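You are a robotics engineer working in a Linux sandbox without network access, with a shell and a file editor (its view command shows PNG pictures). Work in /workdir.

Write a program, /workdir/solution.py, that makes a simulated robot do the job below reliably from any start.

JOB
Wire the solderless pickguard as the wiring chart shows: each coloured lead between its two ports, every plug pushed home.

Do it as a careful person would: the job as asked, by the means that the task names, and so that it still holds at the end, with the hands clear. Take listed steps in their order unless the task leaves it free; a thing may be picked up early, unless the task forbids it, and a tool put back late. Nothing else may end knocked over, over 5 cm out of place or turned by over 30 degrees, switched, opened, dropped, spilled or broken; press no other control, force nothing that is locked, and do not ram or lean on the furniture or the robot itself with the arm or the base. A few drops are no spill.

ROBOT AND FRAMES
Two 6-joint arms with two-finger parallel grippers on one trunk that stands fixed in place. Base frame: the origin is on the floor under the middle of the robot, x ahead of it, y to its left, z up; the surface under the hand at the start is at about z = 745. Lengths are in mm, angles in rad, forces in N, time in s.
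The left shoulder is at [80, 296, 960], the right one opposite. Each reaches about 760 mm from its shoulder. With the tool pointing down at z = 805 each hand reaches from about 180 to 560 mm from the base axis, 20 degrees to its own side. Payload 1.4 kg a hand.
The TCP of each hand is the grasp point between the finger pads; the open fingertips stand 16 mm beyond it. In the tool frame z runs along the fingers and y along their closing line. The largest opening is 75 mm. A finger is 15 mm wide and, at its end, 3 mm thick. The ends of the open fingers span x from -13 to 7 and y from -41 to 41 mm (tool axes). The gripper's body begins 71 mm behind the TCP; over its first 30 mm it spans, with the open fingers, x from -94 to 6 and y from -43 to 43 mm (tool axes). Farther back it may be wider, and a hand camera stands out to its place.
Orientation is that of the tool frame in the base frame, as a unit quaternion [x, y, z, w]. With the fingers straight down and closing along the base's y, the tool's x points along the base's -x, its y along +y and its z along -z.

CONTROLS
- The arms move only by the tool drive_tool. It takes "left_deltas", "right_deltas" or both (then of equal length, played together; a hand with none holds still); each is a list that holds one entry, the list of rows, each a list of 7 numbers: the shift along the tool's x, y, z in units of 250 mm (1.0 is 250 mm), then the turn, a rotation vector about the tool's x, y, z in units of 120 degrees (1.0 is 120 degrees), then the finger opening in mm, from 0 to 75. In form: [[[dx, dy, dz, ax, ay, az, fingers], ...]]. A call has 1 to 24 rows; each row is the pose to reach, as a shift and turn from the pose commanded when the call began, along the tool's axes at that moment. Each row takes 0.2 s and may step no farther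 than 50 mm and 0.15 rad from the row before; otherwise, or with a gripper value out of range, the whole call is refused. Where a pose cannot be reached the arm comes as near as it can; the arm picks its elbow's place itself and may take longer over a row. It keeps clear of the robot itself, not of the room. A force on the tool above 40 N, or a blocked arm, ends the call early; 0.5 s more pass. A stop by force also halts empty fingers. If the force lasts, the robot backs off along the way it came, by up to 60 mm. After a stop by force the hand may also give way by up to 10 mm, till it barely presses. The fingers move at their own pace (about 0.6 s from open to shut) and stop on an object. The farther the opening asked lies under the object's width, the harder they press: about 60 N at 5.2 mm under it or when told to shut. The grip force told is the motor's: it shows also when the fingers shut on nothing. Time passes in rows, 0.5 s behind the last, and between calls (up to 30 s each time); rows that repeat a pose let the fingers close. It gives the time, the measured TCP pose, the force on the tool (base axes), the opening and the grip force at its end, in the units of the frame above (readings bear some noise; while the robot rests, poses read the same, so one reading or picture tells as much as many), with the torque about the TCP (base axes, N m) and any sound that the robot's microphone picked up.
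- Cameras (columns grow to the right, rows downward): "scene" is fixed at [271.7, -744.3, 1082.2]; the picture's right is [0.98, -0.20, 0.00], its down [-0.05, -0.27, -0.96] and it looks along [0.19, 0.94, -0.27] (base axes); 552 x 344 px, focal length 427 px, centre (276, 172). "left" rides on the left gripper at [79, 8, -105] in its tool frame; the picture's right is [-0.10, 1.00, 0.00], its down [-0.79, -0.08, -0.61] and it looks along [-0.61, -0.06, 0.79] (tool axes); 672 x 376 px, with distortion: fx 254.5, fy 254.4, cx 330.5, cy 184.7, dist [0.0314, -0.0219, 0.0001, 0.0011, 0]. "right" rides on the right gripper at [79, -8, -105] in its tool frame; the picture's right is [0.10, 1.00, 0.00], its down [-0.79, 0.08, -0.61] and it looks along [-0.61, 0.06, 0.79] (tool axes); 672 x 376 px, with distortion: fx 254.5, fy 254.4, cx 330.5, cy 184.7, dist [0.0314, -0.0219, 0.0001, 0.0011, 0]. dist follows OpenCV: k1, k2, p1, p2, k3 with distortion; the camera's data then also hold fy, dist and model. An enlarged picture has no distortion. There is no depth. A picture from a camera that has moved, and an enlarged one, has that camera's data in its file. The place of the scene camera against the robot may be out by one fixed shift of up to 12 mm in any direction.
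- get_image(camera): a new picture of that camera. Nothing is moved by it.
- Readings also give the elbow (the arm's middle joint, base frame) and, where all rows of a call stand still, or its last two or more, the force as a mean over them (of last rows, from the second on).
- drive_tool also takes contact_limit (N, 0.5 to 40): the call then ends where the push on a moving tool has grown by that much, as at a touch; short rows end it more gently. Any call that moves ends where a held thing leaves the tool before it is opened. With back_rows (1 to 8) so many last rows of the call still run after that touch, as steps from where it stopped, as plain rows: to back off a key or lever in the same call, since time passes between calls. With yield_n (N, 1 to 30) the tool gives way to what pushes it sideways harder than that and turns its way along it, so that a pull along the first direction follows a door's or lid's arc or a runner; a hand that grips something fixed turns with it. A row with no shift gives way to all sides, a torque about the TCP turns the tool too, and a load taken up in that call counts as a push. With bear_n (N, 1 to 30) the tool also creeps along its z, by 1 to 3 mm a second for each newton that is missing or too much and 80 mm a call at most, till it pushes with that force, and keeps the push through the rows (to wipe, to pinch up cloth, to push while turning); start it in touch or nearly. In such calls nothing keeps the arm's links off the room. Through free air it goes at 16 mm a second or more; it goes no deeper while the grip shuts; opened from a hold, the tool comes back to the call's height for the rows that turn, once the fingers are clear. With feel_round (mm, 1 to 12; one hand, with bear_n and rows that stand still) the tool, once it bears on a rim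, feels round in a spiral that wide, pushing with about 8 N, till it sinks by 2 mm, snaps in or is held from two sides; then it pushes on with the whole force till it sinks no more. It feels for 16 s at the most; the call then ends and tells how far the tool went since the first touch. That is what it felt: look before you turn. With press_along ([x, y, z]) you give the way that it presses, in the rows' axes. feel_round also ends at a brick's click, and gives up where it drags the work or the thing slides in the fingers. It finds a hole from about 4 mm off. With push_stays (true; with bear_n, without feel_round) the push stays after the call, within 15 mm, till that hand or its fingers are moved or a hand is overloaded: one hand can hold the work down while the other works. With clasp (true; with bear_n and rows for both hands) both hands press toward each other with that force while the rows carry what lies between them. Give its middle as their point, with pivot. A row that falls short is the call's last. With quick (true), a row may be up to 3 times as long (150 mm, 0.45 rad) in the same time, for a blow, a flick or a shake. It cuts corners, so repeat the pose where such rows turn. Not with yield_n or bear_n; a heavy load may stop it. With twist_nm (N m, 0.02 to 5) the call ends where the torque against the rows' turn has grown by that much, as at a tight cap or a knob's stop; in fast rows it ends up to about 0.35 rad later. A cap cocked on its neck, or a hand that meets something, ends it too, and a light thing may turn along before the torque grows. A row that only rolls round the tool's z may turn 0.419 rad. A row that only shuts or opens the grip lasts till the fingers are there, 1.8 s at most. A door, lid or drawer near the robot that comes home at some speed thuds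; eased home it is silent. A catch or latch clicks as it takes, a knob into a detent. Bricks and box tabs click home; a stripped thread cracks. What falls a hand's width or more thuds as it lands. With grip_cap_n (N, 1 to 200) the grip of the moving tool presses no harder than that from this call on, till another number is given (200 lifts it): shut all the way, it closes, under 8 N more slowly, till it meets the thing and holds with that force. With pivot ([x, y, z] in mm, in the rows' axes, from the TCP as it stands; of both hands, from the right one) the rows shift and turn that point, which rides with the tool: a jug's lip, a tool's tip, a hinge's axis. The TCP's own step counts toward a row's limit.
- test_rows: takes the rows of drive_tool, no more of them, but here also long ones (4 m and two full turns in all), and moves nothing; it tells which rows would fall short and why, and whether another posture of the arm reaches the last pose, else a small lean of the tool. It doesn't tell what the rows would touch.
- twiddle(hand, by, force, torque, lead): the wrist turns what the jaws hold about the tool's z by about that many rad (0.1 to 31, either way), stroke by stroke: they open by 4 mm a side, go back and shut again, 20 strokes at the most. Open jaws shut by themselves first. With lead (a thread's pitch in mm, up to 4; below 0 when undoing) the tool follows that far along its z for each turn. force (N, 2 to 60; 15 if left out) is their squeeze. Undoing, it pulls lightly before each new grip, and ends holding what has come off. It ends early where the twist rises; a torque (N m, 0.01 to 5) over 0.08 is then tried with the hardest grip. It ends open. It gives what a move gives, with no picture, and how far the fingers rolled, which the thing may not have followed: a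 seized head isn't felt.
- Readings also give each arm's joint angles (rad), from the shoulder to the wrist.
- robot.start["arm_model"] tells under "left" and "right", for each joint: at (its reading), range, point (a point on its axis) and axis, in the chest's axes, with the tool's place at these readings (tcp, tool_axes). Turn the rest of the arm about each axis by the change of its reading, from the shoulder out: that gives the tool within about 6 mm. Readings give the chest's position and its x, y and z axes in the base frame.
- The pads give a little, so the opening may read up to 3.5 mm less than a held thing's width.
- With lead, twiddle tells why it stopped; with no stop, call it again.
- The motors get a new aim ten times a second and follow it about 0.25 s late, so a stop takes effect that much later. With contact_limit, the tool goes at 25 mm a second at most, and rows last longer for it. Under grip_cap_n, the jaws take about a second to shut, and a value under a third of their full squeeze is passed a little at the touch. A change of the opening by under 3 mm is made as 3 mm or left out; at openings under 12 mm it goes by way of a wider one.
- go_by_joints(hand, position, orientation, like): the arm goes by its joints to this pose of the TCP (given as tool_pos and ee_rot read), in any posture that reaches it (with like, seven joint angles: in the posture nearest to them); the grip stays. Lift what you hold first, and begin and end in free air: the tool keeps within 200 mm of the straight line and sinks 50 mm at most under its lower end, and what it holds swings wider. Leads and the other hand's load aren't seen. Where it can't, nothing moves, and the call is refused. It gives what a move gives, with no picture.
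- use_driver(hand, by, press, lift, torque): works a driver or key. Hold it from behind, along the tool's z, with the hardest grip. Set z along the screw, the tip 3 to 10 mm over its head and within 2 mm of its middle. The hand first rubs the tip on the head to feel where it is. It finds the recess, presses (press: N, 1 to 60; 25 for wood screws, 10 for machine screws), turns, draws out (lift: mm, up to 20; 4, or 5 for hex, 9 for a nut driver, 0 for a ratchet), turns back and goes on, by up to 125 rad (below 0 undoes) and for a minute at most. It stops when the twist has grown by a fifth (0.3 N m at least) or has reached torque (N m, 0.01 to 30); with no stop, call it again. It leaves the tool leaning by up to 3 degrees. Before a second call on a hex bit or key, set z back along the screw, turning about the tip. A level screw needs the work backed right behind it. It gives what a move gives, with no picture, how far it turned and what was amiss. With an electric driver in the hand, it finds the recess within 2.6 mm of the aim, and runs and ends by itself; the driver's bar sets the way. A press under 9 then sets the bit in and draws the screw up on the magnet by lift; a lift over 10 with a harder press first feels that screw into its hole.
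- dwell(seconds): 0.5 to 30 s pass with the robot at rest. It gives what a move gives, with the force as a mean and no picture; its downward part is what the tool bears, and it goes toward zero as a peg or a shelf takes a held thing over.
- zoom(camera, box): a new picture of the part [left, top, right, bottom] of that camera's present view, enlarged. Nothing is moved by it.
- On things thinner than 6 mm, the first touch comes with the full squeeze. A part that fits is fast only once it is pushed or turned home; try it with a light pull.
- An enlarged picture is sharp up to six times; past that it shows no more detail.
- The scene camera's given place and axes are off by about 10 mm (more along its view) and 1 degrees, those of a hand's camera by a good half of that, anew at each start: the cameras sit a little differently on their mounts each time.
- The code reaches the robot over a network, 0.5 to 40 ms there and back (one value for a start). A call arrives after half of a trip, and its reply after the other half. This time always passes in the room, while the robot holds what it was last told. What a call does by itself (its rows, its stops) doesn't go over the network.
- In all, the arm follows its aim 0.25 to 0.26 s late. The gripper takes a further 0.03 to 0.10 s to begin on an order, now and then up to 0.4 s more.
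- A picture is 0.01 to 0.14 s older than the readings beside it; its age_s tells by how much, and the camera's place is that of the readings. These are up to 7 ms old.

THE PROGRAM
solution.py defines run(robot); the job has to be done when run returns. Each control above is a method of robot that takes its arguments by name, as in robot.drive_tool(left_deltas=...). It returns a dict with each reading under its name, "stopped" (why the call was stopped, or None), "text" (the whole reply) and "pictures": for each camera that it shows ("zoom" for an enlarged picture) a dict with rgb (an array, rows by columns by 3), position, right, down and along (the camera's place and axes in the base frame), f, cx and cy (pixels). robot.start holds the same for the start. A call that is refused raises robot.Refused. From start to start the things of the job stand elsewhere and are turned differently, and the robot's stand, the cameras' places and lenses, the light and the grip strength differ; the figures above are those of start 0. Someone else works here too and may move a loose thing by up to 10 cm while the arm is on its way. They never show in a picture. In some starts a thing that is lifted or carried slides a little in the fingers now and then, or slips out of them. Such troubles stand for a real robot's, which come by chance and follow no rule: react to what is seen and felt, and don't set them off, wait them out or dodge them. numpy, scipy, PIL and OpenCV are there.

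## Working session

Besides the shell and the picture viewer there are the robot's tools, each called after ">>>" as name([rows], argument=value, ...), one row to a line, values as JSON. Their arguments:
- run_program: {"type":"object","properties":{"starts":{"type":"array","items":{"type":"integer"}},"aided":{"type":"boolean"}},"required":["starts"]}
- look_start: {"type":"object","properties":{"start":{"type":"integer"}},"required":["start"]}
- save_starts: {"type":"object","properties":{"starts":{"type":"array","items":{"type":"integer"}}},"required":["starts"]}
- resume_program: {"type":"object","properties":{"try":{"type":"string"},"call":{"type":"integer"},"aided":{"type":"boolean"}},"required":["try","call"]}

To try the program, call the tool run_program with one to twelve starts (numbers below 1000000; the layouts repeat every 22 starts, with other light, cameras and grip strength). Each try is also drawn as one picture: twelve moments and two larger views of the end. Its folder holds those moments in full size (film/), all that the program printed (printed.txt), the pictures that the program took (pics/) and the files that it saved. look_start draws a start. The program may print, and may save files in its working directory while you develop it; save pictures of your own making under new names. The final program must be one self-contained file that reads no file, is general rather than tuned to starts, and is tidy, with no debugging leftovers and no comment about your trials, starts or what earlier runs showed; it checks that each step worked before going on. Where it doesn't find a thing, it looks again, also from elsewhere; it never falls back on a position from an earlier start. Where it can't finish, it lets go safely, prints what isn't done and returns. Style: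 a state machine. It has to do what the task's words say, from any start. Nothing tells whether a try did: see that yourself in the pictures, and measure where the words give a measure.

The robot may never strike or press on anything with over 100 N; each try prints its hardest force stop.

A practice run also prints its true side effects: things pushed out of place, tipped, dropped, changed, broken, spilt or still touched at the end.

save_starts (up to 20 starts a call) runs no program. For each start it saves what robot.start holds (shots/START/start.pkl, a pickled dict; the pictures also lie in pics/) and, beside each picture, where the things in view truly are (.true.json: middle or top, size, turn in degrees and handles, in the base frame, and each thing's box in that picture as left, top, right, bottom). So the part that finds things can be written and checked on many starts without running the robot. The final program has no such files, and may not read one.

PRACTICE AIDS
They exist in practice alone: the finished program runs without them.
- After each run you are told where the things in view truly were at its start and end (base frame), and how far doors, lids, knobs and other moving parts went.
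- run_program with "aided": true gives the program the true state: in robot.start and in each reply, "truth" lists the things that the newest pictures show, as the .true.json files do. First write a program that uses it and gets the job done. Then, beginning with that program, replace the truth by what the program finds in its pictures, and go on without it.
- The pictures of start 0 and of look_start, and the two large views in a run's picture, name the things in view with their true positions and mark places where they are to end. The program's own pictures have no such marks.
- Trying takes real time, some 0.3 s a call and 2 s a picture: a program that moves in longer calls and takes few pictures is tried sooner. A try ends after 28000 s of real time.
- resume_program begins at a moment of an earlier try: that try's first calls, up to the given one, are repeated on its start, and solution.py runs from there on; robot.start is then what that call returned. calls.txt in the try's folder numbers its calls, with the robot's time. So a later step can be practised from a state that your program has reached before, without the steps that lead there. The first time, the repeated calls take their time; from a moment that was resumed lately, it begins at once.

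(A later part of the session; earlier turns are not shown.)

```bash
cd /workdir; cat dev/hand.py dev/plugs.py
```

```text
from vision import *

# ---------------------------------------------------------------------------
# One arm with its gripper and camera
# ---------------------------------------------------------------------------


class Trouble(Exception):
    """A step did not work."""


class Stopped(Trouble):
    """The robot ended a move early."""


class Missed(Trouble):
    """A plug did not go into its port."""


class OutOfReach(Trouble):
    """An arm fell short of a row; `row` tells of which."""

    def __init__(self, name, row):
        super().__init__(f"the {name} hand cannot reach where it is to go")
        self.row = row


def pointing(place, lean=0.0, yaw=0.0):
    """The tool frame with the fingers down, leaning away from the robot by `lean` degrees."""
    return shift(*place) @ turn("z", yaw) @ turn("y", 180 - lean)


def play(moves):
    """Play a row for each aim in `moves`, a list of aims for each hand."""
    lead = next(iter(moves))
    for first in range(0, len(moves[lead]), 24):
        parts = {hand: aims[first:first + 24] for hand, aims in moves.items()}
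        reply = lead.robot.drive_tool(**{f"{hand.name}_deltas": [[hand.row(aim) for aim in part]] for hand, part in parts.items()})
        short = re.search(r"(left|right) hand out of reach\D*(\d+)", reply["text"])
        for hand in lead.bench.hands:
            hand.take(reply)
        lead.bench.sounds += " ".join(re.findall(r"heard:.*", reply["text"]))
        for hand, part in parts.items():
            hand.aim = hand.read @ twist(hand.lag) if reply["stopped"] or short else part[-1]
        lead.bench.note('drive', lead, reply=reply)  # DEV
        if reply["stopped"]:
            raise Stopped(reply["stopped"])
        if short:
            raise OutOfReach(short[1], first + int(short[2]) - 1)


def rows_through(moves, pace):
    """Fill in rows between the aims, as many for each hand."""
    rows = {hand: [] for hand in moves}
    for aims in zip(*moves.values()):
        starts = [rows[hand][-1] if rows[hand] else hand.aim for hand in moves]
        steps = np.array([untwist(inv(start) @ aim) for start, aim in zip(starts, aims)])
        n = int((np.linalg.norm(steps.reshape(-1, 2, 3), axis=2) / (pace, 0.11)).max()) + 1
        for hand, start, aim in zip(moves, starts, aims):
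            rows[hand] += [blend(start, aim, (k + 1) / n) for k in range(n)]
    return rows


def go_together(moves, pace=25.0):
    """Take one hand or both through free air along poses. A piece of the way that is out of reach is cut."""
    rows = rows_through({hand: [hand.aim_for(pose) for pose in poses] for hand, poses in moves.items()}, pace)
    for cut in (2, 3, 4, 6, None):
        try:
            play(rows)
            break
        except OutOfReach as trouble:
            if all(np.linalg.norm((hand.aim - aims[-1])[:3, 3]) < 12 for hand, aims in rows.items()):
                break
            if cut is None:
                raise
            rows = rows_through({hand: aims[trouble.row + cut:] or aims[-1:] for hand, aims in rows.items()}, pace)
    for hand in moves:
        hand.note_lag(0.4)
        hand.creeps = 0


class Hand:
    """Frames are in the board's frame, except `read` and `aim`, which are the robot's own figures."""

    MAX_LAG = np.array([10, 10, 10, 0.05, 0.05, 0.05])
    NOISE = np.array([0.8, 0.8, 0.8, 0.0044, 0.0044, 0.0044])
    PLAY = np.array([0.01, 0.004, 0.004, 0.008, 0.018, 0.018])

    def __init__(self, robot, name, bench):
        self.robot, self.name, self.bench = robot, name, bench
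        self.side = 1 if name == "left" else -1
        self.chain = Chain(robot.start["arm_model"][name], robot.start)
        self.take(robot.start)
        self.aim, self.opening, self.lag, self.creeps = self.read.copy(), 75.0, np.zeros(6), 0
        self.given_mount = self.mount = inv(self.read) @ Shot(robot.start["pictures"][name]).read
        self.mount_share = 0.3
        self.fixes, self.fault_sizes, self.latest = [], np.zeros(30), (np.zeros(3), np.zeros(6))
        self.plug, self.hold, self.square, self.missed = None, None, False, False
        self.wide, self.close, self.white = None, None, None

    @property
    def other(self):
        return next(hand for hand in self.bench.hands if hand is not self)

    def take(self, reply):
        get = lambda key: reply[f"{self.name}_{key}"]
        self.read = frame(Rot.from_quat(get("ee_rot")).as_matrix(), get("tool_pos"))
        self.width, self.force = get("gripper_width"), np.array(get("wrist_force"))
        self.joints = np.array(get("joint angles"))[self.chain.used]

    # The readings are some millimetres and degrees out. Each fix by the camera tells by how much.
    # The arm's faults are estimated from all fixes, and what they leave unexplained holds near the last one.

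    def error(self, read, q):
        at, rest = self.latest
        return twist(self.chain.faults(q) @ self.fault_sizes + rest * np.exp(-np.sum((read[:3, 3] - at) ** 2) / 70 ** 2))

    def learn(self, pose, keep=True):
        at, faults = self.read[:3, 3].copy(), self.chain.faults(self.joints)
        error = untwist(inv(self.bench.base @ self.read) @ pose)
        if keep:
            self.fixes = [fix for fix in self.fixes if np.linalg.norm(fix[0] - at) > 12]
            self.fixes.append((at, faults / self.NOISE[:, None], error / self.NOISE))
            A, b = np.vstack([fix[1] for fix in self.fixes]), np.hstack([fix[2] for fix in self.fixes])
            weight = np.ones(len(b))
            for _ in range(3):
                self.fault_sizes = np.linalg.solve((A.T * weight) @ A + np.eye(A.shape[1]), (A.T * weight) @ b)
                weight = 1 / (1 + ((A @ self.fault_sizes - b) / 3) ** 2)
        self.latest = at, error - faults @ self.fault_sizes

    @property
    def pose(self):
        return self.bench.base @ self.read @ self.error(self.read, self.joints)

    def reading_for(self, pose):
        plain, q = inv(self.bench.base) @ pose, self.joints
        read = plain @ inv(self.error(self.read, q))
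        for _ in range(2):
            q = self.chain.inverse(read, q)[0]
            read = plain @ inv(self.error(read, q))
        return read

    def room(self, pose):
        return self.chain.room(self.reading_for(pose), self.joints)

    def swing(self, start, goal):
        """Poses from a start to a goal along which all joints turn evenly, so that none is asked beyond its end."""
        ends = [self.chain.inverse(self.reading_for(pose), self.joints)[0] for pose in (start, goal)]
        reads = [(self.chain.forward(q)[0], q) for q in np.linspace(*ends, 6)]
        return [self.bench.base @ read @ self.error(read, q) for read, q in reads]

    # Moving. The soft joints come to rest short of their aim, by `lag`.

    def aim_for(self, pose):
        return self.reading_for(pose) @ twist(self.lag)

    def note_lag(self, gain):
        self.lag += gain * np.clip(untwist(inv(self.read) @ self.aim) - self.lag, -self.MAX_LAG, self.MAX_LAG)

    def row(self, aim):
        step = untwist(inv(self.aim) @ aim) / ([250] * 3 + [2 * np.pi / 3] * 3)
        return [*map(float, step), self.opening]

    def go(self, poses, opening=None, pace=25.0):
        self.opening = self.opening if opening is None else float(opening)
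        go_together({self: poses}, pace)

    def go_base(self, poses, opening=None, pace=40.0):
        self.go([self.bench.base @ pose for pose in poses], opening, pace)

    def settle(self):
        play({self: [self.aim] * 3})

    def grip(self, opening):
        self.opening = float(opening)
        self.settle()

    def upward(self, mm):
        """The shift that takes an aim up by so much."""
        return shift(*(self.read[:3, :3] @ self.pose[2, :3] * mm))

    def rise(self, mm, pace=2.0):
        play(rows_through({self: [self.upward(mm) @ self.aim]}, pace))

    def creep(self, pose, beyond=0.0):
        """Come down to a pose close by, and `beyond` it, with the play of each joint always taken up the same way."""
        aim = self.aim_for(pose)
        q = self.chain.inverse(aim, self.joints)[0]
        J = self.chain.forward(q)[1]
        lift = np.linalg.lstsq(J, (0, 0, 6, 0, 0, 0), rcond=None)[0].clip(-0.05, 0.05)
        back = lift + self.PLAY * (1, *np.sign(lift[1:4]), -np.sign(J[:3, 0] @ J[:3, 4]), 1)
        near = [aim @ inv(self.chain.forward(q)[0]) @ self.chain.forward(q + k * back)[0] for k in (1, 0.7, 0.45, 0.25, 0.1, 0)]
        down = [self.upward(-mm) @ aim for mm in np.linspace(0, beyond, int(np.ceil(beyond / 1.5)) + 1)[1:]]
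        play({self: rows_through({self: near[:1]}, 8)[self] + near + down})
        if not beyond:
            self.creeps += 1
            self.note_lag(1 / min(self.creeps, 5))

    # Looking

    def shot(self, point=None, zoom=1.0):
        """A picture, enlarged about a point given in the tool's frame."""
        box = np.array([0, 0, 672, 376])
        if point is not None:
            seen, half = apply(inv(self.mount), point), np.array([336, 189]) / zoom
            middle = np.clip(seen[:2] / seen[2] * 254.5 + (330.5, 184.7), half, box[2:] - half)
            box = np.r_[middle - half, middle + half]
        picture = self.robot.zoom(camera=self.name, box=[int(v) for v in box])["pictures"]["zoom"]
        shot = Shot(picture)
        shot.picture = picture  # DEV
        return self.mask(shot)

    def mask(self, shot, margin=1.2):
        """Mark where the grippers hide the view; the margin is in mm at the fingertips."""
        hulls = [apply(inv(self.mount), hull) for hull in hand_hulls(self.width)]
        beside = inv(self.pose @ self.mount) @ self.other.pose
        if np.linalg.norm(beside[:3, 3]) < 260:
            hulls += [hull for hull in (apply(beside, h) for h in hand_hulls(self.other.width)) if hull[:, 2].min() > 10]
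        shot.covered = shot.silhouette(hulls, margin * shot.f / 145)
        return shot

    def calibrate(self):
        """Find the camera's place on the gripper from the look of the fingertips. Tells whether they showed well."""
        shot, edges, fits = self.shot((0, 0, 8), 2.2), finger_edges(self.width), []
        shot.covered[:] = 0
        for depth in range(-18, 19, 6):
            start = self.given_mount @ shift(0, 0, depth)
            start = slid(start, shot, Trace(shot, edges, start).best_shift(shot.f * 0.1), 140 - depth)
            fits.append(Fit([shot], lambda eye: edges, self.given_mount, doubt(np.eye(4), 10, 0.7), (6, 4, 3, 2, 2), start))
        best = max(fits, key=lambda fit: fit.good)
        self.bench.note('calibrate', self, fit=best)  # DEV
        if best.share > self.mount_share:
            self.mount, self.mount_share = best.camera, best.share
        return best.share > 0.75

    def fit_board(self, prior, information, reach, step, variants):
        """The best fit of the board to the wide picture, searched within `reach` pixels of each variant of the prior."""
        starts = []
        for camera in (prior @ variant for variant in variants):
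            trace = Trace(self.wide, self.bench.edges(camera[:3, 3]), camera)
            if len(trace) < 60:
                raise Trouble(f"the {self.name} camera does not face the board")
            score, pixels = trace.match(reach, step)
            starts.append((score, slid(camera, self.wide, pixels, np.median(trace.edges.point[:, 2]))))
        fits = [Fit([self.wide], self.bench.edges, prior, information, (7, 5, 4, 3, 2, 2), start)
                for _, start in sorted(starts, key=lambda item: -item[0])[:4]]
        return max(fits, key=lambda fit: fit.share)

    def sight_board(self):
        """Take a wide picture and fit the board to it, searching farther if it is not where it is expected."""
        self.wide, prior = self.shot(), self.pose @ self.mount
        fit = self.fit_board(prior, doubt(inv(self.mount), 4, 1.5), 8, 1, [np.eye(4)])
        if fit.share < 0.62:
            variants = [shift(0, 0, depth) @ turn("z", roll) for depth in (-15, 0, 15) for roll in (-4, 0, 4)]
            fit = max(fit, self.fit_board(prior, doubt(inv(self.mount), 15, 4), 45, 3, variants), key=lambda fit: fit.share)
        return fit

    def fix(self, close=None, keep=True):
        """Find the tool's pose from a picture of the board; with `close`, also from an enlarged one about that point."""
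        fit = self.sight_board()
        if fit.share < 0.48 or np.linalg.norm((fit.camera @ inv(self.mount) - self.pose)[:3, 3]) > 5:
            self.bench.note('again', self, fit=fit)  # DEV
            self.settle()
            fit = self.sight_board()
        prior = self.pose @ self.mount  # DEV
        if fit.share < 0.48:
            self.bench.note('lost', self, fit=fit)  # DEV
            raise Trouble(f"the {self.name} camera does not recognise the board")
        if close is not None:
            fit = self.look_closely(close, fit.camera)
        self.bench.note('fix', self, fit=fit, prior=prior, close=close)  # DEV
        self.learn(fit.camera @ inv(self.mount), keep)

    def look_closely(self, point, camera):
        """Enlarge the view about a point, and fit the board to that and to the wide picture."""
        self.close = self.shot(point, 5.5)
        return Fit([self.wide, self.close], self.bench.edges, camera, doubt(inv(self.mount), 4, 1.5), (4, 3, 2, 2))
from bench import *

# ---------------------------------------------------------------------------
# Seeing plugs: in a hole, between the pads, and free
# ---------------------------------------------------------------------------

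BODY_MAP, NOSE_MAP = 8, 9


def sight_standing(hand, plug, camera):
    """The frame of a plug in its hole, from the last enlarged picture; None if it is not there."""
    fits, loose = [], plug.hole in RACK_HOLES
    for yaw in (0, -18, 18) if loose else (0,):
        prior = inv(plug.frame_in(plug.hole) @ turn("z", yaw)) @ camera
        information = doubt(inv(prior), *(((1.2, 1.2, 0.4), (4, 4, 10)) if loose else ((0.05, 0.3, 1.5), (1, 0.3, 2))))
        fits.append(Fit([hand.close], standing_plug, prior, information, (14, 10, 6, 4, 3, 2, 2)))
    best = max(fits, key=lambda fit: fit.good)
    hand.bench.note('standing', hand, fit=best, plug=plug, frame=camera @ inv(best.camera))  # DEV
    return camera @ inv(best.camera) if best.share > 0.36 and best.count > 50 else None


def sight_held(hand):
    """Find how the plug sits between the pads, from its four level edges in the last enlarged picture.

    How far it is from the camera hardly shows, and is kept; but a long shift is taken as a slide along its axis.
    """
    shot, eye, middle = hand.close, hand.mount[:3, 3], apply(hand.hold, MIDDLE)
    sight = unit((middle - eye) * (1, 0, 1))
    across, steps, clear = np.cross((0, 1, 0), sight), np.arange(-24, 24, 0.1), []
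    for strip in (np.arange(-2.4, 2.5, 0.2), np.r_[-5.1:-4.1:0.1, 4.2:5.2:0.1]):
        grid = middle + steps[:, None, None] * across + strip[:, None] * (0, 1, 0)
        profile = np.log(shot.sample(shot.smooth, shot.project(apply(inv(hand.mount), grid))) + 12).mean(1)
        change = np.linalg.norm(np.roll(profile, 3, 0) - np.roll(profile, -3, 0), axis=1)
        clear.append(change / (change + 0.17))
    corners = (-1.6, 0, -6.6), (-4, 0, 1), (-4.45, 0, BODY), (4, 0, 15.8)
    tilts, shifts = np.arange(-15, 15.1, 0.5), np.arange(-7, 7.01, 0.1)
    seen = np.array([apply(about(middle, turn("y", tilt)) @ hand.hold, corners) for tilt in tilts]) - eye
    places = (seen @ across + (0.4, 1, 0, -1)) / (seen @ sight) * ((middle - eye) @ sight)
    score = sum(np.interp(places[:, k, None] + shifts, steps, profile)
                for k, profile in enumerate((clear[0], clear[1], (clear[0] + clear[1]) / 2, clear[1])))
    i, j = np.unravel_index((score - 0.03 * shifts ** 2 - 0.013 * tilts[:, None] ** 2).argmax(), score.shape)
    near, axis = np.clip(shifts[j], -2, 2), hand.hold[:3, 2]
    hand.hold = shift(*(near * across + (shifts[j] - near) * axis / (axis @ across))) @ about(middle, turn("y", tilts[i])) @ hand.hold
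    hand.bench.note('held', hand, hold=hand.hold, a=shifts[j], t=tilts[i], sc=score[i, j], pics=[shot.picture['index']])  # DEV


def colour_maps(rgb, colour):
    """From 1 to 0: how like a lead's colour some colours (as shares of white) are, and how unlike black."""
    return 1 / (1 + (unlike(rgb, colour) / 3.5) ** 4), 1 - 1 / (1 + (rgb.mean(-1) / 0.33) ** 6)


def plug_marks(eye):
    """Points on and around a plug, seen from a place: for each the map that counts there, and its weight."""
    body = np.vstack([np.mgrid[-3:4:6, -4:5:8, 2:16:6.5].reshape(3, -1).T, BOOT + np.outer((0, 3), (1, 0, 0))])
    nose = np.mgrid[0:1, -2:3:2, -6:-1:2].reshape(3, -1).T
    nose = nose[~behind(nose, eye, np.array([(-5.8, 5.8, -6.8, 6.8, -0.8, BODY)]), 0)]
    rim = Edges.box((-5, 5, -6, 6, 0, BODY), ANY, 4).seen_from(eye)
    outward = unit(np.cross(rim.along, eye - rim.point))
    around = rim.point + 2 * outward * np.sign((outward * rim.out).sum(1, keepdims=True))
    parts = (body, BODY_MAP, 0.4 / len(body)), (around, BODY_MAP, -0.4 / len(around)), (nose, NOSE_MAP, -0.02)
    return (np.vstack([points for points, _, _ in parts]),
            *(np.concatenate([np.full(len(part[0]), part[k]) for part in parts]) for k in (1, 2)))


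@lru_cache(None)
def plug_looks():
    """A free plug in many attitudes, seen along z: its turn, and for each of its features a place, a map and a weight."""
    looks = []
    for k in range(200):
        view = Rot.from_euler("YZ", (np.arccos(1 - (k + 0.5) / 100), 2.39996 * k)).as_matrix()
        eye = MIDDLE - 180 * view[2]
        edges, (marks, kinds, weights) = loose_plug(eye), plug_marks(eye)
        length = np.linalg.norm(np.cross(edges.along, view[2]), axis=1) * np.where(edges.point[:, 2] < 0, 0.6, 1)
        edges = edges[np.searchsorted(length.cumsum(), (np.arange(50) + 0.5) / 50 * length.sum())]
        points = np.vstack([edges.point + unit(edges.out) * edges.round[:, None], marks]) - MIDDLE
        points /= 1 + points @ view[2][:, None] / 180
        for roll in range(0, 360, 12):
            R = turn("z", roll)[:3, :3] @ view
            directions = np.round(np.arctan2(edges.along @ R[1], edges.along @ R[0]) / np.pi * 8).astype(int) % 8
            looks.append((R, points @ R[:2].T, np.r_[directions, kinds], np.float32([0.02] * 50 + [*weights])))
    return looks


def feature_maps(shot, white, colour, plane, half):
    """For each square mm of a plane before the camera: the edges in eight directions, and the colour maps."""
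    grid = np.mgrid[-half:half + 1, -half:half + 1, 0:1].reshape(3, 2 * half + 1, -1).T
    pixels = shot.project(apply(plane, grid))
    rgb = shot.sample(cv2.GaussianBlur(shot.smooth, (0, 0), 0.4 * shot.f / plane[2, 3]), pixels)
    gx, gy = (cv2.Sobel(np.log(rgb + 12), -1, *d, ksize=1) for d in ((1, 0), (0, 1)))
    change = np.array([np.linalg.norm(gy * np.cos(a) - gx * np.sin(a), axis=2) for a in np.arange(8) * np.pi / 8])
    change = np.maximum(0, change - np.roll(change, 4, 0))
    maps = np.float32([*(cv2.GaussianBlur(c / (c + 0.15), (0, 0), 0.5) for c in change), *colour_maps(rgb / white, colour)])
    return maps * (shot.inside(pixels) & (shot.sample(shot.covered, pixels) == 0))


def guess_plugs(shot, white, colour, expected, reach, spread):
    """Frames that a plug may have in the camera's frame, within `reach` mm and `spread` degrees of an expected one."""
    point, found, guesses = apply(expected, MIDDLE), [], []
    right = unit(np.cross((0, 1, 0), point))
    plane = frame(np.c_[right, np.cross(unit(point), right), unit(point)], point)
    windows = sliding_window_view(feature_maps(shot, white, colour, plane, reach + 25), (2 * reach + 1,) * 2, (1, 2))
    attitude = (inv(plane) @ expected)[:3, :3]
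    for R, places, kinds, weights in plug_looks():
        for scale in (0.88, 1.0, 1.14) if (R * attitude).sum() > 0.99 + 2 * np.cos(spread * DEGREE) else ():
            x, y = np.round(places.T * scale).astype(int) + 25
            score = np.tensordot(weights, windows[kinds, y, x], 1)
            found.append((score.max(), np.unravel_index(score.argmax(), score.shape), scale, R))
    for _, (row, column), scale, R in sorted(found, key=lambda item: -item[0])[:500]:
        plug = frame(plane[:3, :3] @ R, apply(plane, (column - reach, row - reach, 0)) / scale) @ shift(*-MIDDLE)
        if all(angle(plug, other) > 20 or np.linalg.norm((plug - other)[:2, 3]) > 8 for other in guesses):
            guesses.append(plug)
        if len(guesses) > spread / 5:
            break
    return guesses


def fit_loose(shot, white, colour, start):
    """A fit of a free plug from a guess of its frame. Its `merit` also counts the colours."""
    reaches = np.geomspace(max(10, 2.4 * shot.f / start[2, 3]), 2, 7).round()
    fit = Fit([shot], loose_plug, inv(start), doubt(start @ shift(*MIDDLE), 12, 10), (*reaches, 2))
    marks, kinds, weights = plug_marks(fit.camera[:3, 3])
    body, nose = colour_maps(shot.sample(shot.smooth, shot.project(apply(inv(fit.camera), marks))[None])[0] / white, colour)
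    fit.merit = fit.share + weights @ np.where(kinds == BODY_MAP, body, nose) + 0.0004 * min(fit.count, 250)
    return fit


def sight_loose(hand, colour, expected, reach, spread, trust):
    """The frame of a free plug, or None. It is searched within `reach` mm and `spread` degrees of an expected frame.

    The plug's body looks alike from several sides; `trust` is how much the expected attitude and distance count.
    """
    camera = hand.pose @ hand.mount
    expected = inv(camera) @ expected
    shot = hand.shot(apply(hand.mount @ expected, MIDDLE), np.clip(0.72 * expected[2, 3] / (reach + 14), 1.5, 5.5))
    surprise = lambda seen: min(1, angle(seen, expected) / 60) + ((seen - expected)[2, 3] / 60) ** 2
    merit = lambda fit: fit.merit - trust * surprise(inv(fit.camera))
    guesses = guess_plugs(shot, hand.white, colour, expected, reach, spread)
    guesses += [shift(*(apply(guess, MIDDLE) - apply(expected, MIDDLE))) @ expected for guess in (expected, *guesses[:2])]
    fits = [fit_loose(shot, hand.white, colour, guess) for guess in guesses]
    alike = [turn("z", yaw) @ turn("x", flip) for yaw in (0, 90, 180, 270) for flip in (0, 180)]
    for turns in (alike, [turn(axis, degrees) for axis in "xyz" for degrees in (-12, 12)]):
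        fits += [fit_loose(shot, hand.white, colour, inv(best.camera) @ about(MIDDLE, T))
                 for best in sorted(fits, key=merit)[-2:] for T in turns]
    best = max(fits, key=merit)
    hand.bench.note('loose', hand, fit=best, frame=camera @ inv(best.camera), expected=expected, merit=best.merit, colour=colour, white=hand.white, args=(reach, spread, trust))  # DEV
    return camera @ inv(best.camera) if best.share > 0.45 and merit(best) + trust > 0.7 and best.count > 80 else None


def patches(hand, colour):
    """Places where the last wide picture shows a patch of a lead's colour, about as big as a plug; the clearest first."""
    shot, camera, bench = hand.wide, hand.pose @ hand.mount, hand.bench
    flat, boxes = np.mgrid[-190:136:2, -430:380:2].reshape(2, -1).T, bench.boxes()
    places = np.c_[flat, bench.clear_height(flat, 0.1) + 7]
    grid = places.reshape(163, -1, 3)
    seen = apply(inv(camera), grid)
    pixels = shot.project(seen)
    sockets = [apply(inv(camera), [*product(*box.reshape(3, 2))]) for box in boxes if box[5] >= PORT_TOP]
    hidden = shot.covered | shot.silhouette([hull for hull in sockets if hull[:, 2].min() > 10], 1)
    shown = shot.inside(pixels) & (seen[..., 2] > 50) & (shot.sample(hidden, pixels) == 0)
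    shown &= ~behind(places, camera[:3, 3], boxes).reshape(shown.shape)
    like = np.float32(colour_maps(shot.sample(shot.smooth, pixels) / hand.white, colour)[0] * shown)
    score = cv2.blur(cv2.erode(like, np.ones((3, 3))), (3, 3)) - 1.2 * cv2.blur(like, (19, 19))
    peaks = (score > 0.2) & (score >= cv2.dilate(score, np.ones((19, 19))))
    return grid[peaks][np.argsort(-score[peaks])][:5]
```

```bash
cd /workdir; cat dev/skills.py
```

```text
from plugs import *

# ---------------------------------------------------------------------------
# Moving one plug from hole to hole
# ---------------------------------------------------------------------------

OPEN = 24.0
TRAVEL = 140.0
PADS = np.array([0.5, 0.0, 10.5])
NOSE_VIEW = (2, 0, 20)
HOVER = 3.5
LEANS = (12, 16, 20, 24, 28, 32)
AIMS = ((0.4, 0), (0.4, 0), (0.4, 0), (1.3, 0), (-0.6, 0), (0.4, 0.7), (0.4, -0.7), (2.0, 0), (-1.5, 0))


def grasp_pose(place, lean, height=0.0):
    """The tool frame that holds an upright plug standing at a place."""
    return pointing(place + (10.5 + height) * UP, lean) @ shift(*-PADS)


def upright_hold(lean):
    """A plug's frame in the tool's frame, with its cord leading away from the camera."""
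    return inv(grasp_pose(np.zeros(3), lean))


def lean_of(hold):
    return np.degrees(np.arctan2(-hold[0, 2], -hold[2, 2]))


def is_square(hold):
    """Whether a hold serves to plug in: across the plug's width, from its top, and with the cord away from the camera."""
    return hold[1, 1] > 0.9 and 5 < lean_of(hold) < 40


def width_in(hold):
    """How wide a plug is between the pads."""
    return np.abs(hold[1, :3]) @ (10, 12, NOSE + BODY)


def squared(hold):
    """A plug's frame in the tool's frame as the flat pads leave it."""
    up = unit(hold[:3, 2] * (1, 0, 1))
    side = np.array([0, np.sign(hold[1, 1]), 0])
    return frame(np.c_[np.cross(side, up), side, up], hold[:3, 3] * (1, 0, 1))


def shut_on(hand, plug, seen, square):
    """Grip a plug that has the given frame. Only a square hold, across its width and facing ahead, serves to plug it in."""
    hand.grip(0)
    if not (9.0 < hand.width < 12.2 if square else hand.width > 7):
        raise Trouble(f"the fingers did not close on the {plug.colour} plug")
    hold = inv(hand.pose) @ seen
    hand.plug, hand.hold, hand.square, hand.missed = plug, squared(hold) if square else hold, square, False


def let_go(hand):
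    hand.grip(max(OPEN, hand.opening))
    hand.plug = None


def raised(pose):
    """A pose lifted to the height for travel; the hand leans more, as its wrist needs that."""
    rise = max(0, TRAVEL - pose[2, 3])
    return about(pose[:3, 3] + rise * UP, turn("y", -min(12, rise / 6))) @ shift(0, 0, rise) @ pose


def resting_pose(hand):
    return hand.bench.base @ pointing((290, 330 * hand.side, 990), 20)


def resting(hand):
    return np.linalg.norm((hand.pose - resting_pose(hand))[:3, 3]) < 40


def rest(hand):
    """Take an empty hand up and out of the other's way."""
    if not resting(hand):
        hand.go(hand.swing(raised(hand.pose), resting_pose(hand)), pace=40)


def withdraw(hand):
    """Open the hand, draw it back along its fingers and take it out of the way."""
    let_go(hand)
    if not resting(hand):
        hand.go(hand.swing(hand.pose, hand.pose @ shift(0, 0, -40)), pace=10)
        rest(hand)


def travel(hand, goal, opening):
    """Take the empty hand up, across and down to a pose."""
    rest(hand.other)
    start = hand.pose
    if np.linalg.norm(goal[:2, 3] - start[:2, 3]) > 12:
        hand.go([raised(start), raised(goal)], opening, pace=35)
        hand.fix()
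    hand.go([goal], opening)


def inspect(hand, plug, lean):
    """Look at a plug from close above its hole, if need be from two places. Gives its frame, or None if it is gone."""
    place = HOLES[plug.hole]
    for back, height in ((0, 20), (7, 34)):
        travel(hand, grasp_pose(place - (back, 0, 0), lean, height), OPEN)
        hand.fix(apply(inv(hand.pose), place + 9 * UP))
        standing = sight_standing(hand, plug, hand.pose @ hand.mount)
        if standing is not None:
            return standing
    print(f"the {plug.colour} plug is not in {plug.hole}")
    plug.hole, plug.proud = None, False
    return None


def grasp(hand, plug, lean):
    """Grip a plug in its hole. Tells whether it stood there."""
    standing = inspect(hand, plug, lean)
    if standing is None:
        return False
    goal = grasp_pose(standing[:3, 3], lean)
    for _ in range(5):
        hand.creep(goal)
        hand.fix()
        if (np.abs(goal[:3, 3] - hand.pose[:3, 3]) < (1.4, 2.0, 1.0)).all():
            break
    shut_on(hand, plug, frame(plug.frame_in(plug.hole)[:3, :3], standing[:3, 3]), plug.facing > 0)
    return True


def draw(hand):
    """Draw the gripped plug out of its hole."""
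    hand.bench.sounds = ""
    for rise in (17, 6, 6) if hand.plug.hole in PORTS else (11,):
        hand.rise(rise, pace=3)
        if "pop" in hand.bench.sounds:
            break
    hand.plug.hole, hand.plug.proud = None, False
    if hand.square:
        hand.fix(NOSE_VIEW)
        sight_held(hand)


def carry_path(bench, start, goal):
    """Places for a held plug on its way, with its nose clear of all that stands there."""
    n = int(np.linalg.norm((goal - start)[:2]) / 8) + 2
    places = np.linspace(start, goal, n)
    need = bench.clear_height(places) + NOSE + 8
    apart = np.linalg.norm(places[:, None, :2] - places[:, :2], axis=2)
    places[:, 2] = np.maximum(places[:, 2], (need - 1.0 * apart).max(1))
    return [*places, goal]


def carry(hand, hole, way=()):
    """Bring the held plug upright over a hole, by way of other places. Up there it is tilted, if the arm needs that."""
    start, goal = hand.pose @ hand.hold, hand.plug.frame_in(hole, NOSE + 10)
    for tilt in (0, 10, 20, 30):
        stops = [frame(goal[:3, :3], place) @ turn("y", -tilt) for place in way]
        stops = [stop for stop in stops if hand.room(stop @ inv(hand.hold)) > 0.12]
        if len(stops) == len(way):
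            break
    poses = []
    for a, b in zip((start, *stops), (*stops, goal)):
        places = carry_path(hand.bench, a[:3, 3], b[:3, 3])
        poses += [frame(blend(a, b, (k + 1) / len(places))[:3, :3], place) @ inv(hand.hold) for k, place in enumerate(places)]
    hand.bench.note('carry', hand, tilt=tilt, stops=len(stops), of=len(way))  # DEV
    hand.go(poses, pace=12)
    hand.fix()


def nose_from(hand, hole):
    """Where the tip of the held plug's nose is, from the mouth of a hole."""
    return apply(hand.pose @ hand.hold, -NOSE * UP) - HOLES[hole]


def snapped(hand):
    return hand.bench.sounds.rfind("snap") > hand.bench.sounds.rfind("pop")


def rock(hand):
    """Rock a pressed plug about its nose, and ease it toward the shoulder. A soft arm jams it against the port's far wall."""
    start, inward = hand.aim, unit((hand.chain.points[0] - hand.read[:3, 3]) * (1, 1, 0))
    rocked = start @ about(apply(hand.hold, -NOSE * UP), turn("y", 4))
    play(rows_through({hand: [rocked, shift(*(3 * inward)) @ rocked, shift(*(5 * inward)) @ start, start]}, 3))


def press(hand, free, depth):
    """Push the held plug down till it resists firmly, and ease off.

    `free` is the force before any touch, and `depth` how far below the port's mouth the nose is aimed.
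    """
    home = lambda: hand.plug.hole or snapped(hand)
    while hand.force[2] - free < (18 if home() else 23) and depth < 33:
        hand.rise(-4, pace=2)
        depth += 4
    hand.bench.note('push', hand, depth=depth, force=hand.force[2] - free, snapped=snapped(hand))  # DEV
    if home():
        hand.rise(depth - NOSE - 5, pace=4)
        return
    rock(hand)
    hand.bench.note('rocked', hand, force=hand.force[2] - free, snapped=snapped(hand))  # DEV
    if not home():
        hand.rise(depth - 4, pace=4)
        depth = 4
    if home():
        press(hand, free, depth)


def line_up(hand, hole, offset):
    """Bring the held plug's nose just over a port. Gives the tool's pose for that."""
    over = lambda: shift(*offset, 0) @ hand.plug.frame_in(hole, NOSE + HOVER) @ inv(hand.hold)
    for _ in range(4):
        hand.creep(over())
        hand.fix(NOSE_VIEW)
        sight_held(hand)
        hand.bench.note('line', hand, miss=nose_from(hand, hole), F=hand.force)  # DEV
        if np.abs(nose_from(hand, hole) - (*offset, HOVER)).max() < 2.5:
            break
    while hand.creeps < 3:
        hand.creep(over())
        hand.bench.note('line', hand, miss=nose_from(hand, hole))  # DEV
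    return over()


def insert(hand, hole):
    """Push the held plug home in a port. Where it lands on the rim, that tells how far from the camera it sits."""
    plug = hand.plug
    for offset in AIMS:
        over = line_up(hand, hole, offset)
        free, hand.bench.sounds = hand.force[2], ""
        try:
            hand.creep(over, HOVER + 11)
            press(hand, free, 11)
        except Stopped:
            if not snapped(hand):
                raise
            press(hand, free, NOSE + 3)
        plug.hole = hole if snapped(hand) else None
        hand.fix(NOSE_VIEW, keep=False)
        sight_held(hand)
        height = nose_from(hand, hole)[2]
        hand.bench.note('sunk', hand, nose=nose_from(hand, hole), F=hand.force)  # DEV
        if plug.hole:
            plug.proud = height > 1.7 - NOSE
            return
        if abs(height) < 3:
            sight = unit(apply(hand.hold, -NOSE * UP) - hand.mount[:3, 3])
            hand.hold = shift(*(sight * -height / (hand.pose[2, :3] @ sight) * 0.5)) @ hand.hold
        hand.rise(12, pace=4)
    hand.square, hand.missed = not hand.missed, True
    raise Missed(f"the {plug.colour} plug does not go into {hole}")


def leave(hand):
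    """Take the hand off a seated plug."""
    let_go(hand)
    hand.rise(28, pace=8)
```

```bash
cd /workdir; cat dev/pair.py
```

```text
from skills import *

# ---------------------------------------------------------------------------
# Taking both plugs of a lead, one in each hand
# ---------------------------------------------------------------------------

APART = 104.0
OVERBEND = 18.0
DBG = False  # DEV
CATCH_PLACES = ((405, 95, 1090), (455, 25, 1090), (470, 110, 1180), (480, 20, 1170), (450, 110, 1250), (400, 20, 1250),
                (420, 110, 1330), (390, 20, 1330), (400, 90, 1400))
SQUARE_HOLDS = [upright_hold(lean) for lean in LEANS[::2]]
MAKESHIFT_HOLDS = [turn("z", roll) @ upright_hold(lean) for roll in (0, 180) for lean in range(60, 181, 30)]
MAKESHIFT_HOLDS += [shift(*PADS) @ turn("z", roll) @ turn("x", side) @ shift(0, 0, -5) for roll in (0, 180) for side in (90, -90)]


def lift_clear(hand, centre=None):
    """Raise the held plug, in an arc about the other end of its cord if that is known, till that end hangs free."""
    start = hand.pose
    boot, lean = apply(start @ hand.hold, BOOT), np.degrees(np.arctan2(start[0, 2], -start[2, 2]))
    if boot[2] > 250:
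        return
    centre = boot * (1, 1, 0) + 26 * UP if centre is None else centre
    out, poses = (boot - centre) * (1, 1, 0), []
    for k, (a, radius) in enumerate(((15, 141), (30, 138), (45, 136), (62, 135), (70, 175))):
        place = centre + unit(out) * min(np.linalg.norm(out), radius * np.cos(a * DEGREE))
        place[2] = max(boot[2], centre[2] + radius * np.sin(a * DEGREE))
        poses.append(shift(*(place - boot)) @ blend(start, pointing(start[:3, 3], lean + 15), k / 5))
    hand.go(poses, pace=12)
    hand.go([pointing(poses[-1][:3, 3] + 70 * UP, lean + 27)], pace=20)


def present(holder, looks):
    """Hold the lead high, with the fingers level and the cord leaving toward the other arm; for every second look, away."""
    s, flip = holder.side, -1 if looks % 2 else 1
    pose = pointing((0, 0, 0), 78) @ turn("z", -78 * s * flip * np.sign(holder.hold[0, 0]))
    back = -(turn("z", -58 * s) @ pose @ holder.hold)[:3, 0]
    heading = -s * np.clip(s * np.degrees(np.arctan2(back[1], back[0])), 0, 64)
    pose = holder.bench.base @ shift(460, 150 * s, 1320 - 40 * (looks // 2 % 2)) @ turn("z", heading) @ pose
    holder.go(holder.swing(holder.pose, pose))


def hanging_from(holder):
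    """The usual frame of the plug that hangs from a held one: its top faces the other arm."""
    boot = apply(holder.pose @ holder.hold, BOOT + (26, 0, -21)) - (CORD - 22) * UP
    top = -(holder.bench.base @ turn("z", 46 * holder.side))[:3, 0]
    return frame(np.c_[UP, np.cross(top, UP), top], boot) @ shift(*-BOOT)


def sight_hanging(hand, plug, usual, lean):
    """Bring the free hand before the hanging plug, and find that. A lead that lay loose may hang in any way."""
    trust = 0.2 if hand.other.square and plug.facing < 0 else 0.05
    for back, reach in ((70, 34), (120, 62)):
        hand.go([usual @ inv(upright_hold(lean)) @ shift(0, 0, -back)], 50, pace=40)
        seen = sight_loose(hand, plug.colour, usual, reach, 180, trust)
        if seen is not None:
            return seen
    raise Trouble(f"the {plug.colour} plug is not seen hanging from its cord")


def sight_again(hand, plug, expected, reach, spread, trust):
    seen = sight_loose(hand, plug.colour, expected, reach, spread, trust)
    if seen is None:
        raise Trouble(f"the {plug.colour} plug is lost from sight")
    return seen


def gap(*hands):
    """How far two grippers are apart, each given as its pose and its opening."""
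    return cdist(*(apply(pose, hand_points(opening)) for pose, opening in hands)).min()


def turned_toward(a, b, degrees):
    """Direction a, turned by so much toward direction b."""
    return Rot.from_rotvec(unit(np.cross(a, b)) * degrees * DEGREE).apply(a)


def overbent(hanging):
    """The direction in which to draw a plug's cord to undo a kink behind it: a little beyond straight, as it springs back."""
    return turned_toward(STRAIGHT, hanging, -min(OVERBEND, np.degrees(np.arccos(min(1, hanging @ STRAIGHT)))))


def stances(holder, hanging):
    """Ways to take a hanging plug to a place for catching. High up, the holder has to raise its fingers for that.

    Gives the holder's pose with the fingers raised, and the motions open to it from there, each with its merit.
    """
    boot, axis = apply(holder.pose @ holder.hold, BOOT), unit(np.cross(holder.pose[:3, 2], UP))
    places = apply(holder.bench.base, np.array(CATCH_PLACES) * (1, holder.side, 1))
    motions = [(degrees, shift(*place) @ turn("z", degrees) @ shift(*-apply(hanging, MIDDLE)))
               for place, degrees in product(places, range(-105, 106, 15))]
    for rise in (0, 17, -17, 34, 51):
        pose = about(boot, frame(Rot.from_rotvec(axis * rise * DEGREE).as_matrix())) @ holder.pose
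        rooms = [holder.room(motion @ pose) for _, motion in motions]
        yield pose, [(min(room, 0.3) - abs(degrees) / 1000 - abs(rise) / 300, motion)
                     for room, (degrees, motion) in zip(rooms, motions) if room > 0.08]
        motions = [option for room, option in zip(rooms, motions) if room < 0.2]


def arrangements(hand, hanging, holds):
    """Ways to get one of the holds on a plug that hangs askew: the merit, the plug's motion, the holder's pose and the hold."""
    up = hanging[2, :3]
    for (holding, motions), hold in product(stances(hand.other, hanging), holds):
        opening, poses = width_in(hold) + 24, [hanging @ inv(hold) @ shift(0, 0, -back) for back in (0, 70)]
        ways = [up] if is_square(hold) else [up, overbent(up)]
        cord = apply(hold, np.vstack([BOOT + np.outer(range(40, 120, 10), way) for way in ways]))
        clear = min(6 + cdist(cord, hand_points(opening)).min(), *(gap((holding, 12), (pose, opening)) for pose in poses))
        for merit, motion in motions if clear > 18 else ():
            room = min(hand.room(motion @ poses[0]), 0.5)
            if room > 0.1 and hand.room(motion @ poses[1]) > 0.05:
                merit += room + min(clear, 40) / 100 - is_square(hold) * abs(lean_of(hold) - 24) / 100
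                yield merit, motion, motion @ holding, hold


def arrange(hand, hanging, options):
    """Move the lead and bring the free hand before its hanging plug. Gives the plug's frame, and the hold to take."""
    _, motion, holding, hold = max(options, key=lambda option: option[0])
    hand.bench.note('arrange', hand, u=hanging[2, :3], tool=hold[2, :3], pads=hold[1, :3], score=_, at=apply(inv(hand.bench.base) @ motion @ hanging, MIDDLE), turn=untwist(motion)[5] / DEGREE, rise=angle(holding, motion @ hand.other.pose), n=len(options))  # DEV
    holder, goal = hand.other, motion @ hanging @ inv(hold) @ shift(0, 0, -70)
    rest(hand)
    holder.go(holder.swing(holder.pose, holding), pace=20)
    hand.go([*hand.swing(hand.pose, goal @ shift(0, 0, -30)), goal], width_in(hold) + 24, pace=35)
    return motion @ hanging, hold


def close_in(hand, plug, seen, pose_for, opening):
    """Bring the pads round a free plug by sight; pose_for(frame) gives the tool's pose for that. Gives the plug's frame."""
    for step in range(8):
        goal = pose_for(seen)
        miss = apply(inv(hand.pose) @ goal, PADS) - PADS
        if (np.abs(miss) < ((2.0, 3.0, 1.3) if step < 4 else (3.5, 5.0, 4.0))).all():
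            break
        if step < 2:
            hand.go([goal @ shift(0, 0, -30 * (step == 0))], opening, pace=12)
        else:
            hand.creep(hand.pose @ shift(*miss))
        seen = sight_again(hand, plug, seen, 10, 40, 0.2)
    return seen


def catch(hand, plug, lean):
    """Grip the plug that hangs from the other hand, and tell whether it hung within reach.

    It is gripped from its top; only after several looks does a makeshift hold do.
    """
    expected, hold = hanging_from(hand.other), upright_hold(lean)
    plug.looks += 1
    seen = sight_hanging(hand, plug, expected, lean)
    for _ in range(3):
        if angle(seen, expected) < 40 and hand.room(seen @ inv(hold)) > 0.02:
            break
        options = list(arrangements(hand, seen, SQUARE_HOLDS))
        if not options and plug.looks > 1:
            options = list(arrangements(hand, seen, MAKESHIFT_HOLDS))
        if not options:
            hand.bench.note('no way', hand, u=seen[2, :3], looks=plug.looks)  # DEV
            return False
        expected, hold = arrange(hand, seen, options)
        seen = sight_again(hand, plug, expected, 28, 180, 0.1)
    seen = close_in(hand, plug, seen, lambda seen: seen @ inv(hold), width_in(hold) + 24)
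    shut_on(hand, plug, seen, is_square(hold))
    plug.facing, plug.hanging, plug.looks = 1, seen[2, :3], 0
    if hand.square:
        hand.close = hand.shot(NOSE_VIEW, 5.5)
        sight_held(hand)
    return True


def ways_to_point(hand, leaving, place, along):
    """Ways to bring the held plug's boot to a place, and one of its directions along another: the spin, and the poses."""
    boot = hand.hold @ shift(*BOOT)
    start = hand.pose @ boot
    least = Rot.align_vectors([along], [start[:3, :3] @ leaving])[0]
    for spin in range(-150, 151, 30):
        goal = frame((Rot.from_rotvec(along * spin * DEGREE) * least).as_matrix() @ start[:3, :3], place)
        poses = [blend(start, goal, share) @ inv(boot) for share in (0.25, 0.5, 0.75, 1)]
        if all(hand.room(pose) > 0.15 for pose in poses[::-1]):
            yield spin, poses


def face_each_other(giver, leaving, kept_leaving):
    """Bring the hands side by side, so that each plug has the other in a given direction of its own.

    Gives the direction toward the giver's plug; None if the arms cannot do it.
    """
    keeper, base, options = giver.other, giver.bench.base, []
    middle = apply(base, (430, 0, 1120))
    for dip, heading in product((60, 40, 20, 0), (-30, 0, 30, 60)):
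        along = (base @ turn("z", (90 + heading) * giver.side) @ turn("y", dip))[:3, 0]
        keeping = list(ways_to_point(keeper, kept_leaving, middle - 62 * along, along))
        giving = list(ways_to_point(giver, leaving, middle + 62 * along, -along)) if keeping else []
        giver.bench.note('dir', giver, dip=dip, heading=heading, k=[a for a, _ in keeping], g=[a for a, _ in giving], gap=max([min(gap((a, 11), (b, 30)) for a, b in zip(kept, given)) for (a, kept), (b, given) in product(keeping, giving)], default=0)) if DBG else 0  # DEV
        for (a, kept), (b, given) in product(keeping, giving):
            options.append((abs(a + b) + (abs(a) + abs(b)) / 2 - 2 * dip, along, kept, given))
    for cost, along, kept, given in sorted(options, key=lambda option: option[0]):
        if all(gap((a, 11), (b, 30)) > 18 for a, b in zip(kept, given)):
            giver.bench.note('face', giver, cost=cost, along=along, leaving=leaving, n=len(options))  # DEV
            go_together({keeper: kept, giver: given}, pace=15)
            return along
    return None


def tauten(hand, along):
    """Draw a hand away from the other till the cord between them pulls, and come back a little."""
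    to_aim = lambda mm: shift(*(hand.read[:3, :3] @ hand.pose[:3, :3].T @ along * mm)) @ hand.aim
    pull = lambda: (hand.other.force - hand.force) @ (inv(hand.bench.base)[:3, :3] @ along) / 2
    hand.settle()
    slack = pull()
    for _ in range(14):
        play({hand: [to_aim(2), to_aim(4)]})
        hand.bench.note('taut', hand, pull=pull() - slack, F=hand.force, G=hand.other.force, apart=np.linalg.norm(apply(hand.pose @ hand.hold, BOOT) - apply(hand.other.pose @ hand.other.hold, BOOT)))  # DEV
        if pull() - slack > 3:
            break
    hand.bench.note('tight', hand, pics=[hand.other.shot((0, 0, 60), 1.5).picture['index'], hand.shot(NOSE_VIEW, 2.5).picture['index']])  # DEV
    play(rows_through({hand: [to_aim(-25)]}, 5))


def eased(hand, direction, limit):
    """A direction of the held plug, turned by up to `limit` degrees away from the gripper's body."""
    ahead = hand.hold[2, :3]
    return turned_toward(direction, ahead, np.clip(np.degrees(np.arccos(direction @ ahead)) - 45, 0, limit))


def give_up_hold(giver):
    """Let a plug go, so that it hangs from the other hand. The cord is first drawn straight, as far as the arms allow."""
    for limit in (0, 15, 30, 50):
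        along = face_each_other(giver, eased(giver, overbent(giver.plug.hanging), limit), eased(giver.other, STRAIGHT, 20 + limit))
        if along is not None:
            break
    else:
        raise Trouble(f"the hands cannot pass the {giver.plug.colour} lead")
    tauten(giver, along)
    giver.bench.note('release', giver, limit=limit, pics=[giver.other.shot((0, 0, 60), 1.5).picture['index']])  # DEV
    giver.grip(giver.width + 30)
    withdraw(giver)


def part_hands(holder, catcher):
    """Take the hands from one above the other to side by side."""
    s, base = holder.side, holder.bench.base
    go_together({holder: [base @ pointing((460, 135 * s, 1220), 65, -25 * s) @ turn("z", 10 * s)],
                 catcher: [base @ pointing((460, 40 * s, 1160), 85, 40 * s)]})


def bring_down(first, hole):
    """Take both plugs down to the board: the first hand's over the hole, the other's beside it."""
    second = first.other
    pose = lambda hand, place, tilt: shift(*(HOLES[hole] + place)) @ turn("x", -tilt * hand.side) @ inv(hand.hold)
    for swing in np.radians((0, 20, 40)):
        x, y = -APART * np.sin(swing), APART * np.cos(swing) * second.side
        waiting = pose(second, (x, y, 80), 26), pose(second, (x, y, 50), 32)
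        if min(map(second.room, waiting)) > 0.08:
            break
    go_together({first: [pose(first, 75 * UP, 12)], second: [waiting[0]]})
    second.fix()
    first.fix()
    go_together({first: [pose(first, 24 * UP, 0)], second: [waiting[1]]})
    first.fix()


def lay_down(hand):
    """Let go of a plug from just above the board, or above the free front of its base if it is held high."""
    place = (hand.pose @ hand.hold)[:3, 3]
    if place[2] > TRAVEL:
        place[:2] = -105, 70 + 45 * hand.side
        hand.go([grasp_pose(place * (1, 1, 0), 40, 250)])
    place[2] = hand.bench.clear_height([place], 30)[0] + NOSE + 6
    hand.go([grasp_pose(place, 20)], pace=15)
    withdraw(hand)


# ---------------------------------------------------------------------------
# Picking up a plug that lies loose
# ---------------------------------------------------------------------------


def opening_for(pose, lying):
    return min(width_in(inv(pose) @ lying) + 13, 44)


def top_grasps(hands, lying):
    """Ways to grip a lying plug from above, across two flat sides: the cost of each, the hand and its pose."""
    middle, bench = apply(lying, MIDDLE), hands[0].bench
    for axis, lean in product((*lying[:3, 1:3].T, *-lying[:3, 1:3].T), (0, 12, 24)):
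        yaw = np.degrees(np.arctan2(-axis[0], axis[1]))
        pose = shift(*middle) @ turn("y", -lean) @ pointing((0, 0, 0), 0, yaw) @ shift(0, 0, -12)
        skew = np.degrees(np.arccos(min(1, pose[:3, 1] @ axis)))
        hull = apply(pose, hand_points(opening_for(pose, lying)))
        lift = max(0, (bench.clear_height(hull, 2) + 1.5 - hull[:, 2]).max())
        pose = shift(0, 0, lift) @ pose
        for hand in hands if skew < 35 and lift < 5 else ():
            room = min(0.3, *(hand.room(pose @ shift(0, 0, -back)) for back in (0, 50)))
            aside = apply(inv(bench.base), middle)[1] * hand.side
            if room > 0.06:
                yield lift + skew / 8 + abs(yaw) / 60 - 5 * room - aside / 200, hand, pose


def loose_plugs(hand, colour):
    """The frames of the plugs of a colour that lie in the hand's view."""
    hand.fix()
    found = [sight_loose(hand, colour, shift(*(place - MIDDLE)), 14, 180, 0) for place in patches(hand, colour)]
    return [lying for lying in found if lying is not None]


def pick_up(hand, plug, lying, pose):
    """Grip a lying plug, for which a tool pose has been chosen from afar. The hold is a makeshift one."""
    travel(hand, pose @ shift(0, 0, -50), opening_for(pose, lying))
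    hand.fix()
    lying = sight_loose(hand, plug.colour, lying, 18, 180, 0.05)
    grasps = [] if lying is None else list(top_grasps([hand], lying))
    if not grasps:
        raise Trouble(f"the {plug.colour} plug cannot be gripped where it lies")
    pose = min(grasps, key=lambda option: option[0] + angle(option[2], pose) / 30)[2]
    pose_for = lambda seen: shift(*(apply(seen, MIDDLE) - apply(lying, MIDDLE))) @ pose
    shut_on(hand, plug, close_in(hand, plug, lying, pose_for, opening_for(pose, lying)), False)
```

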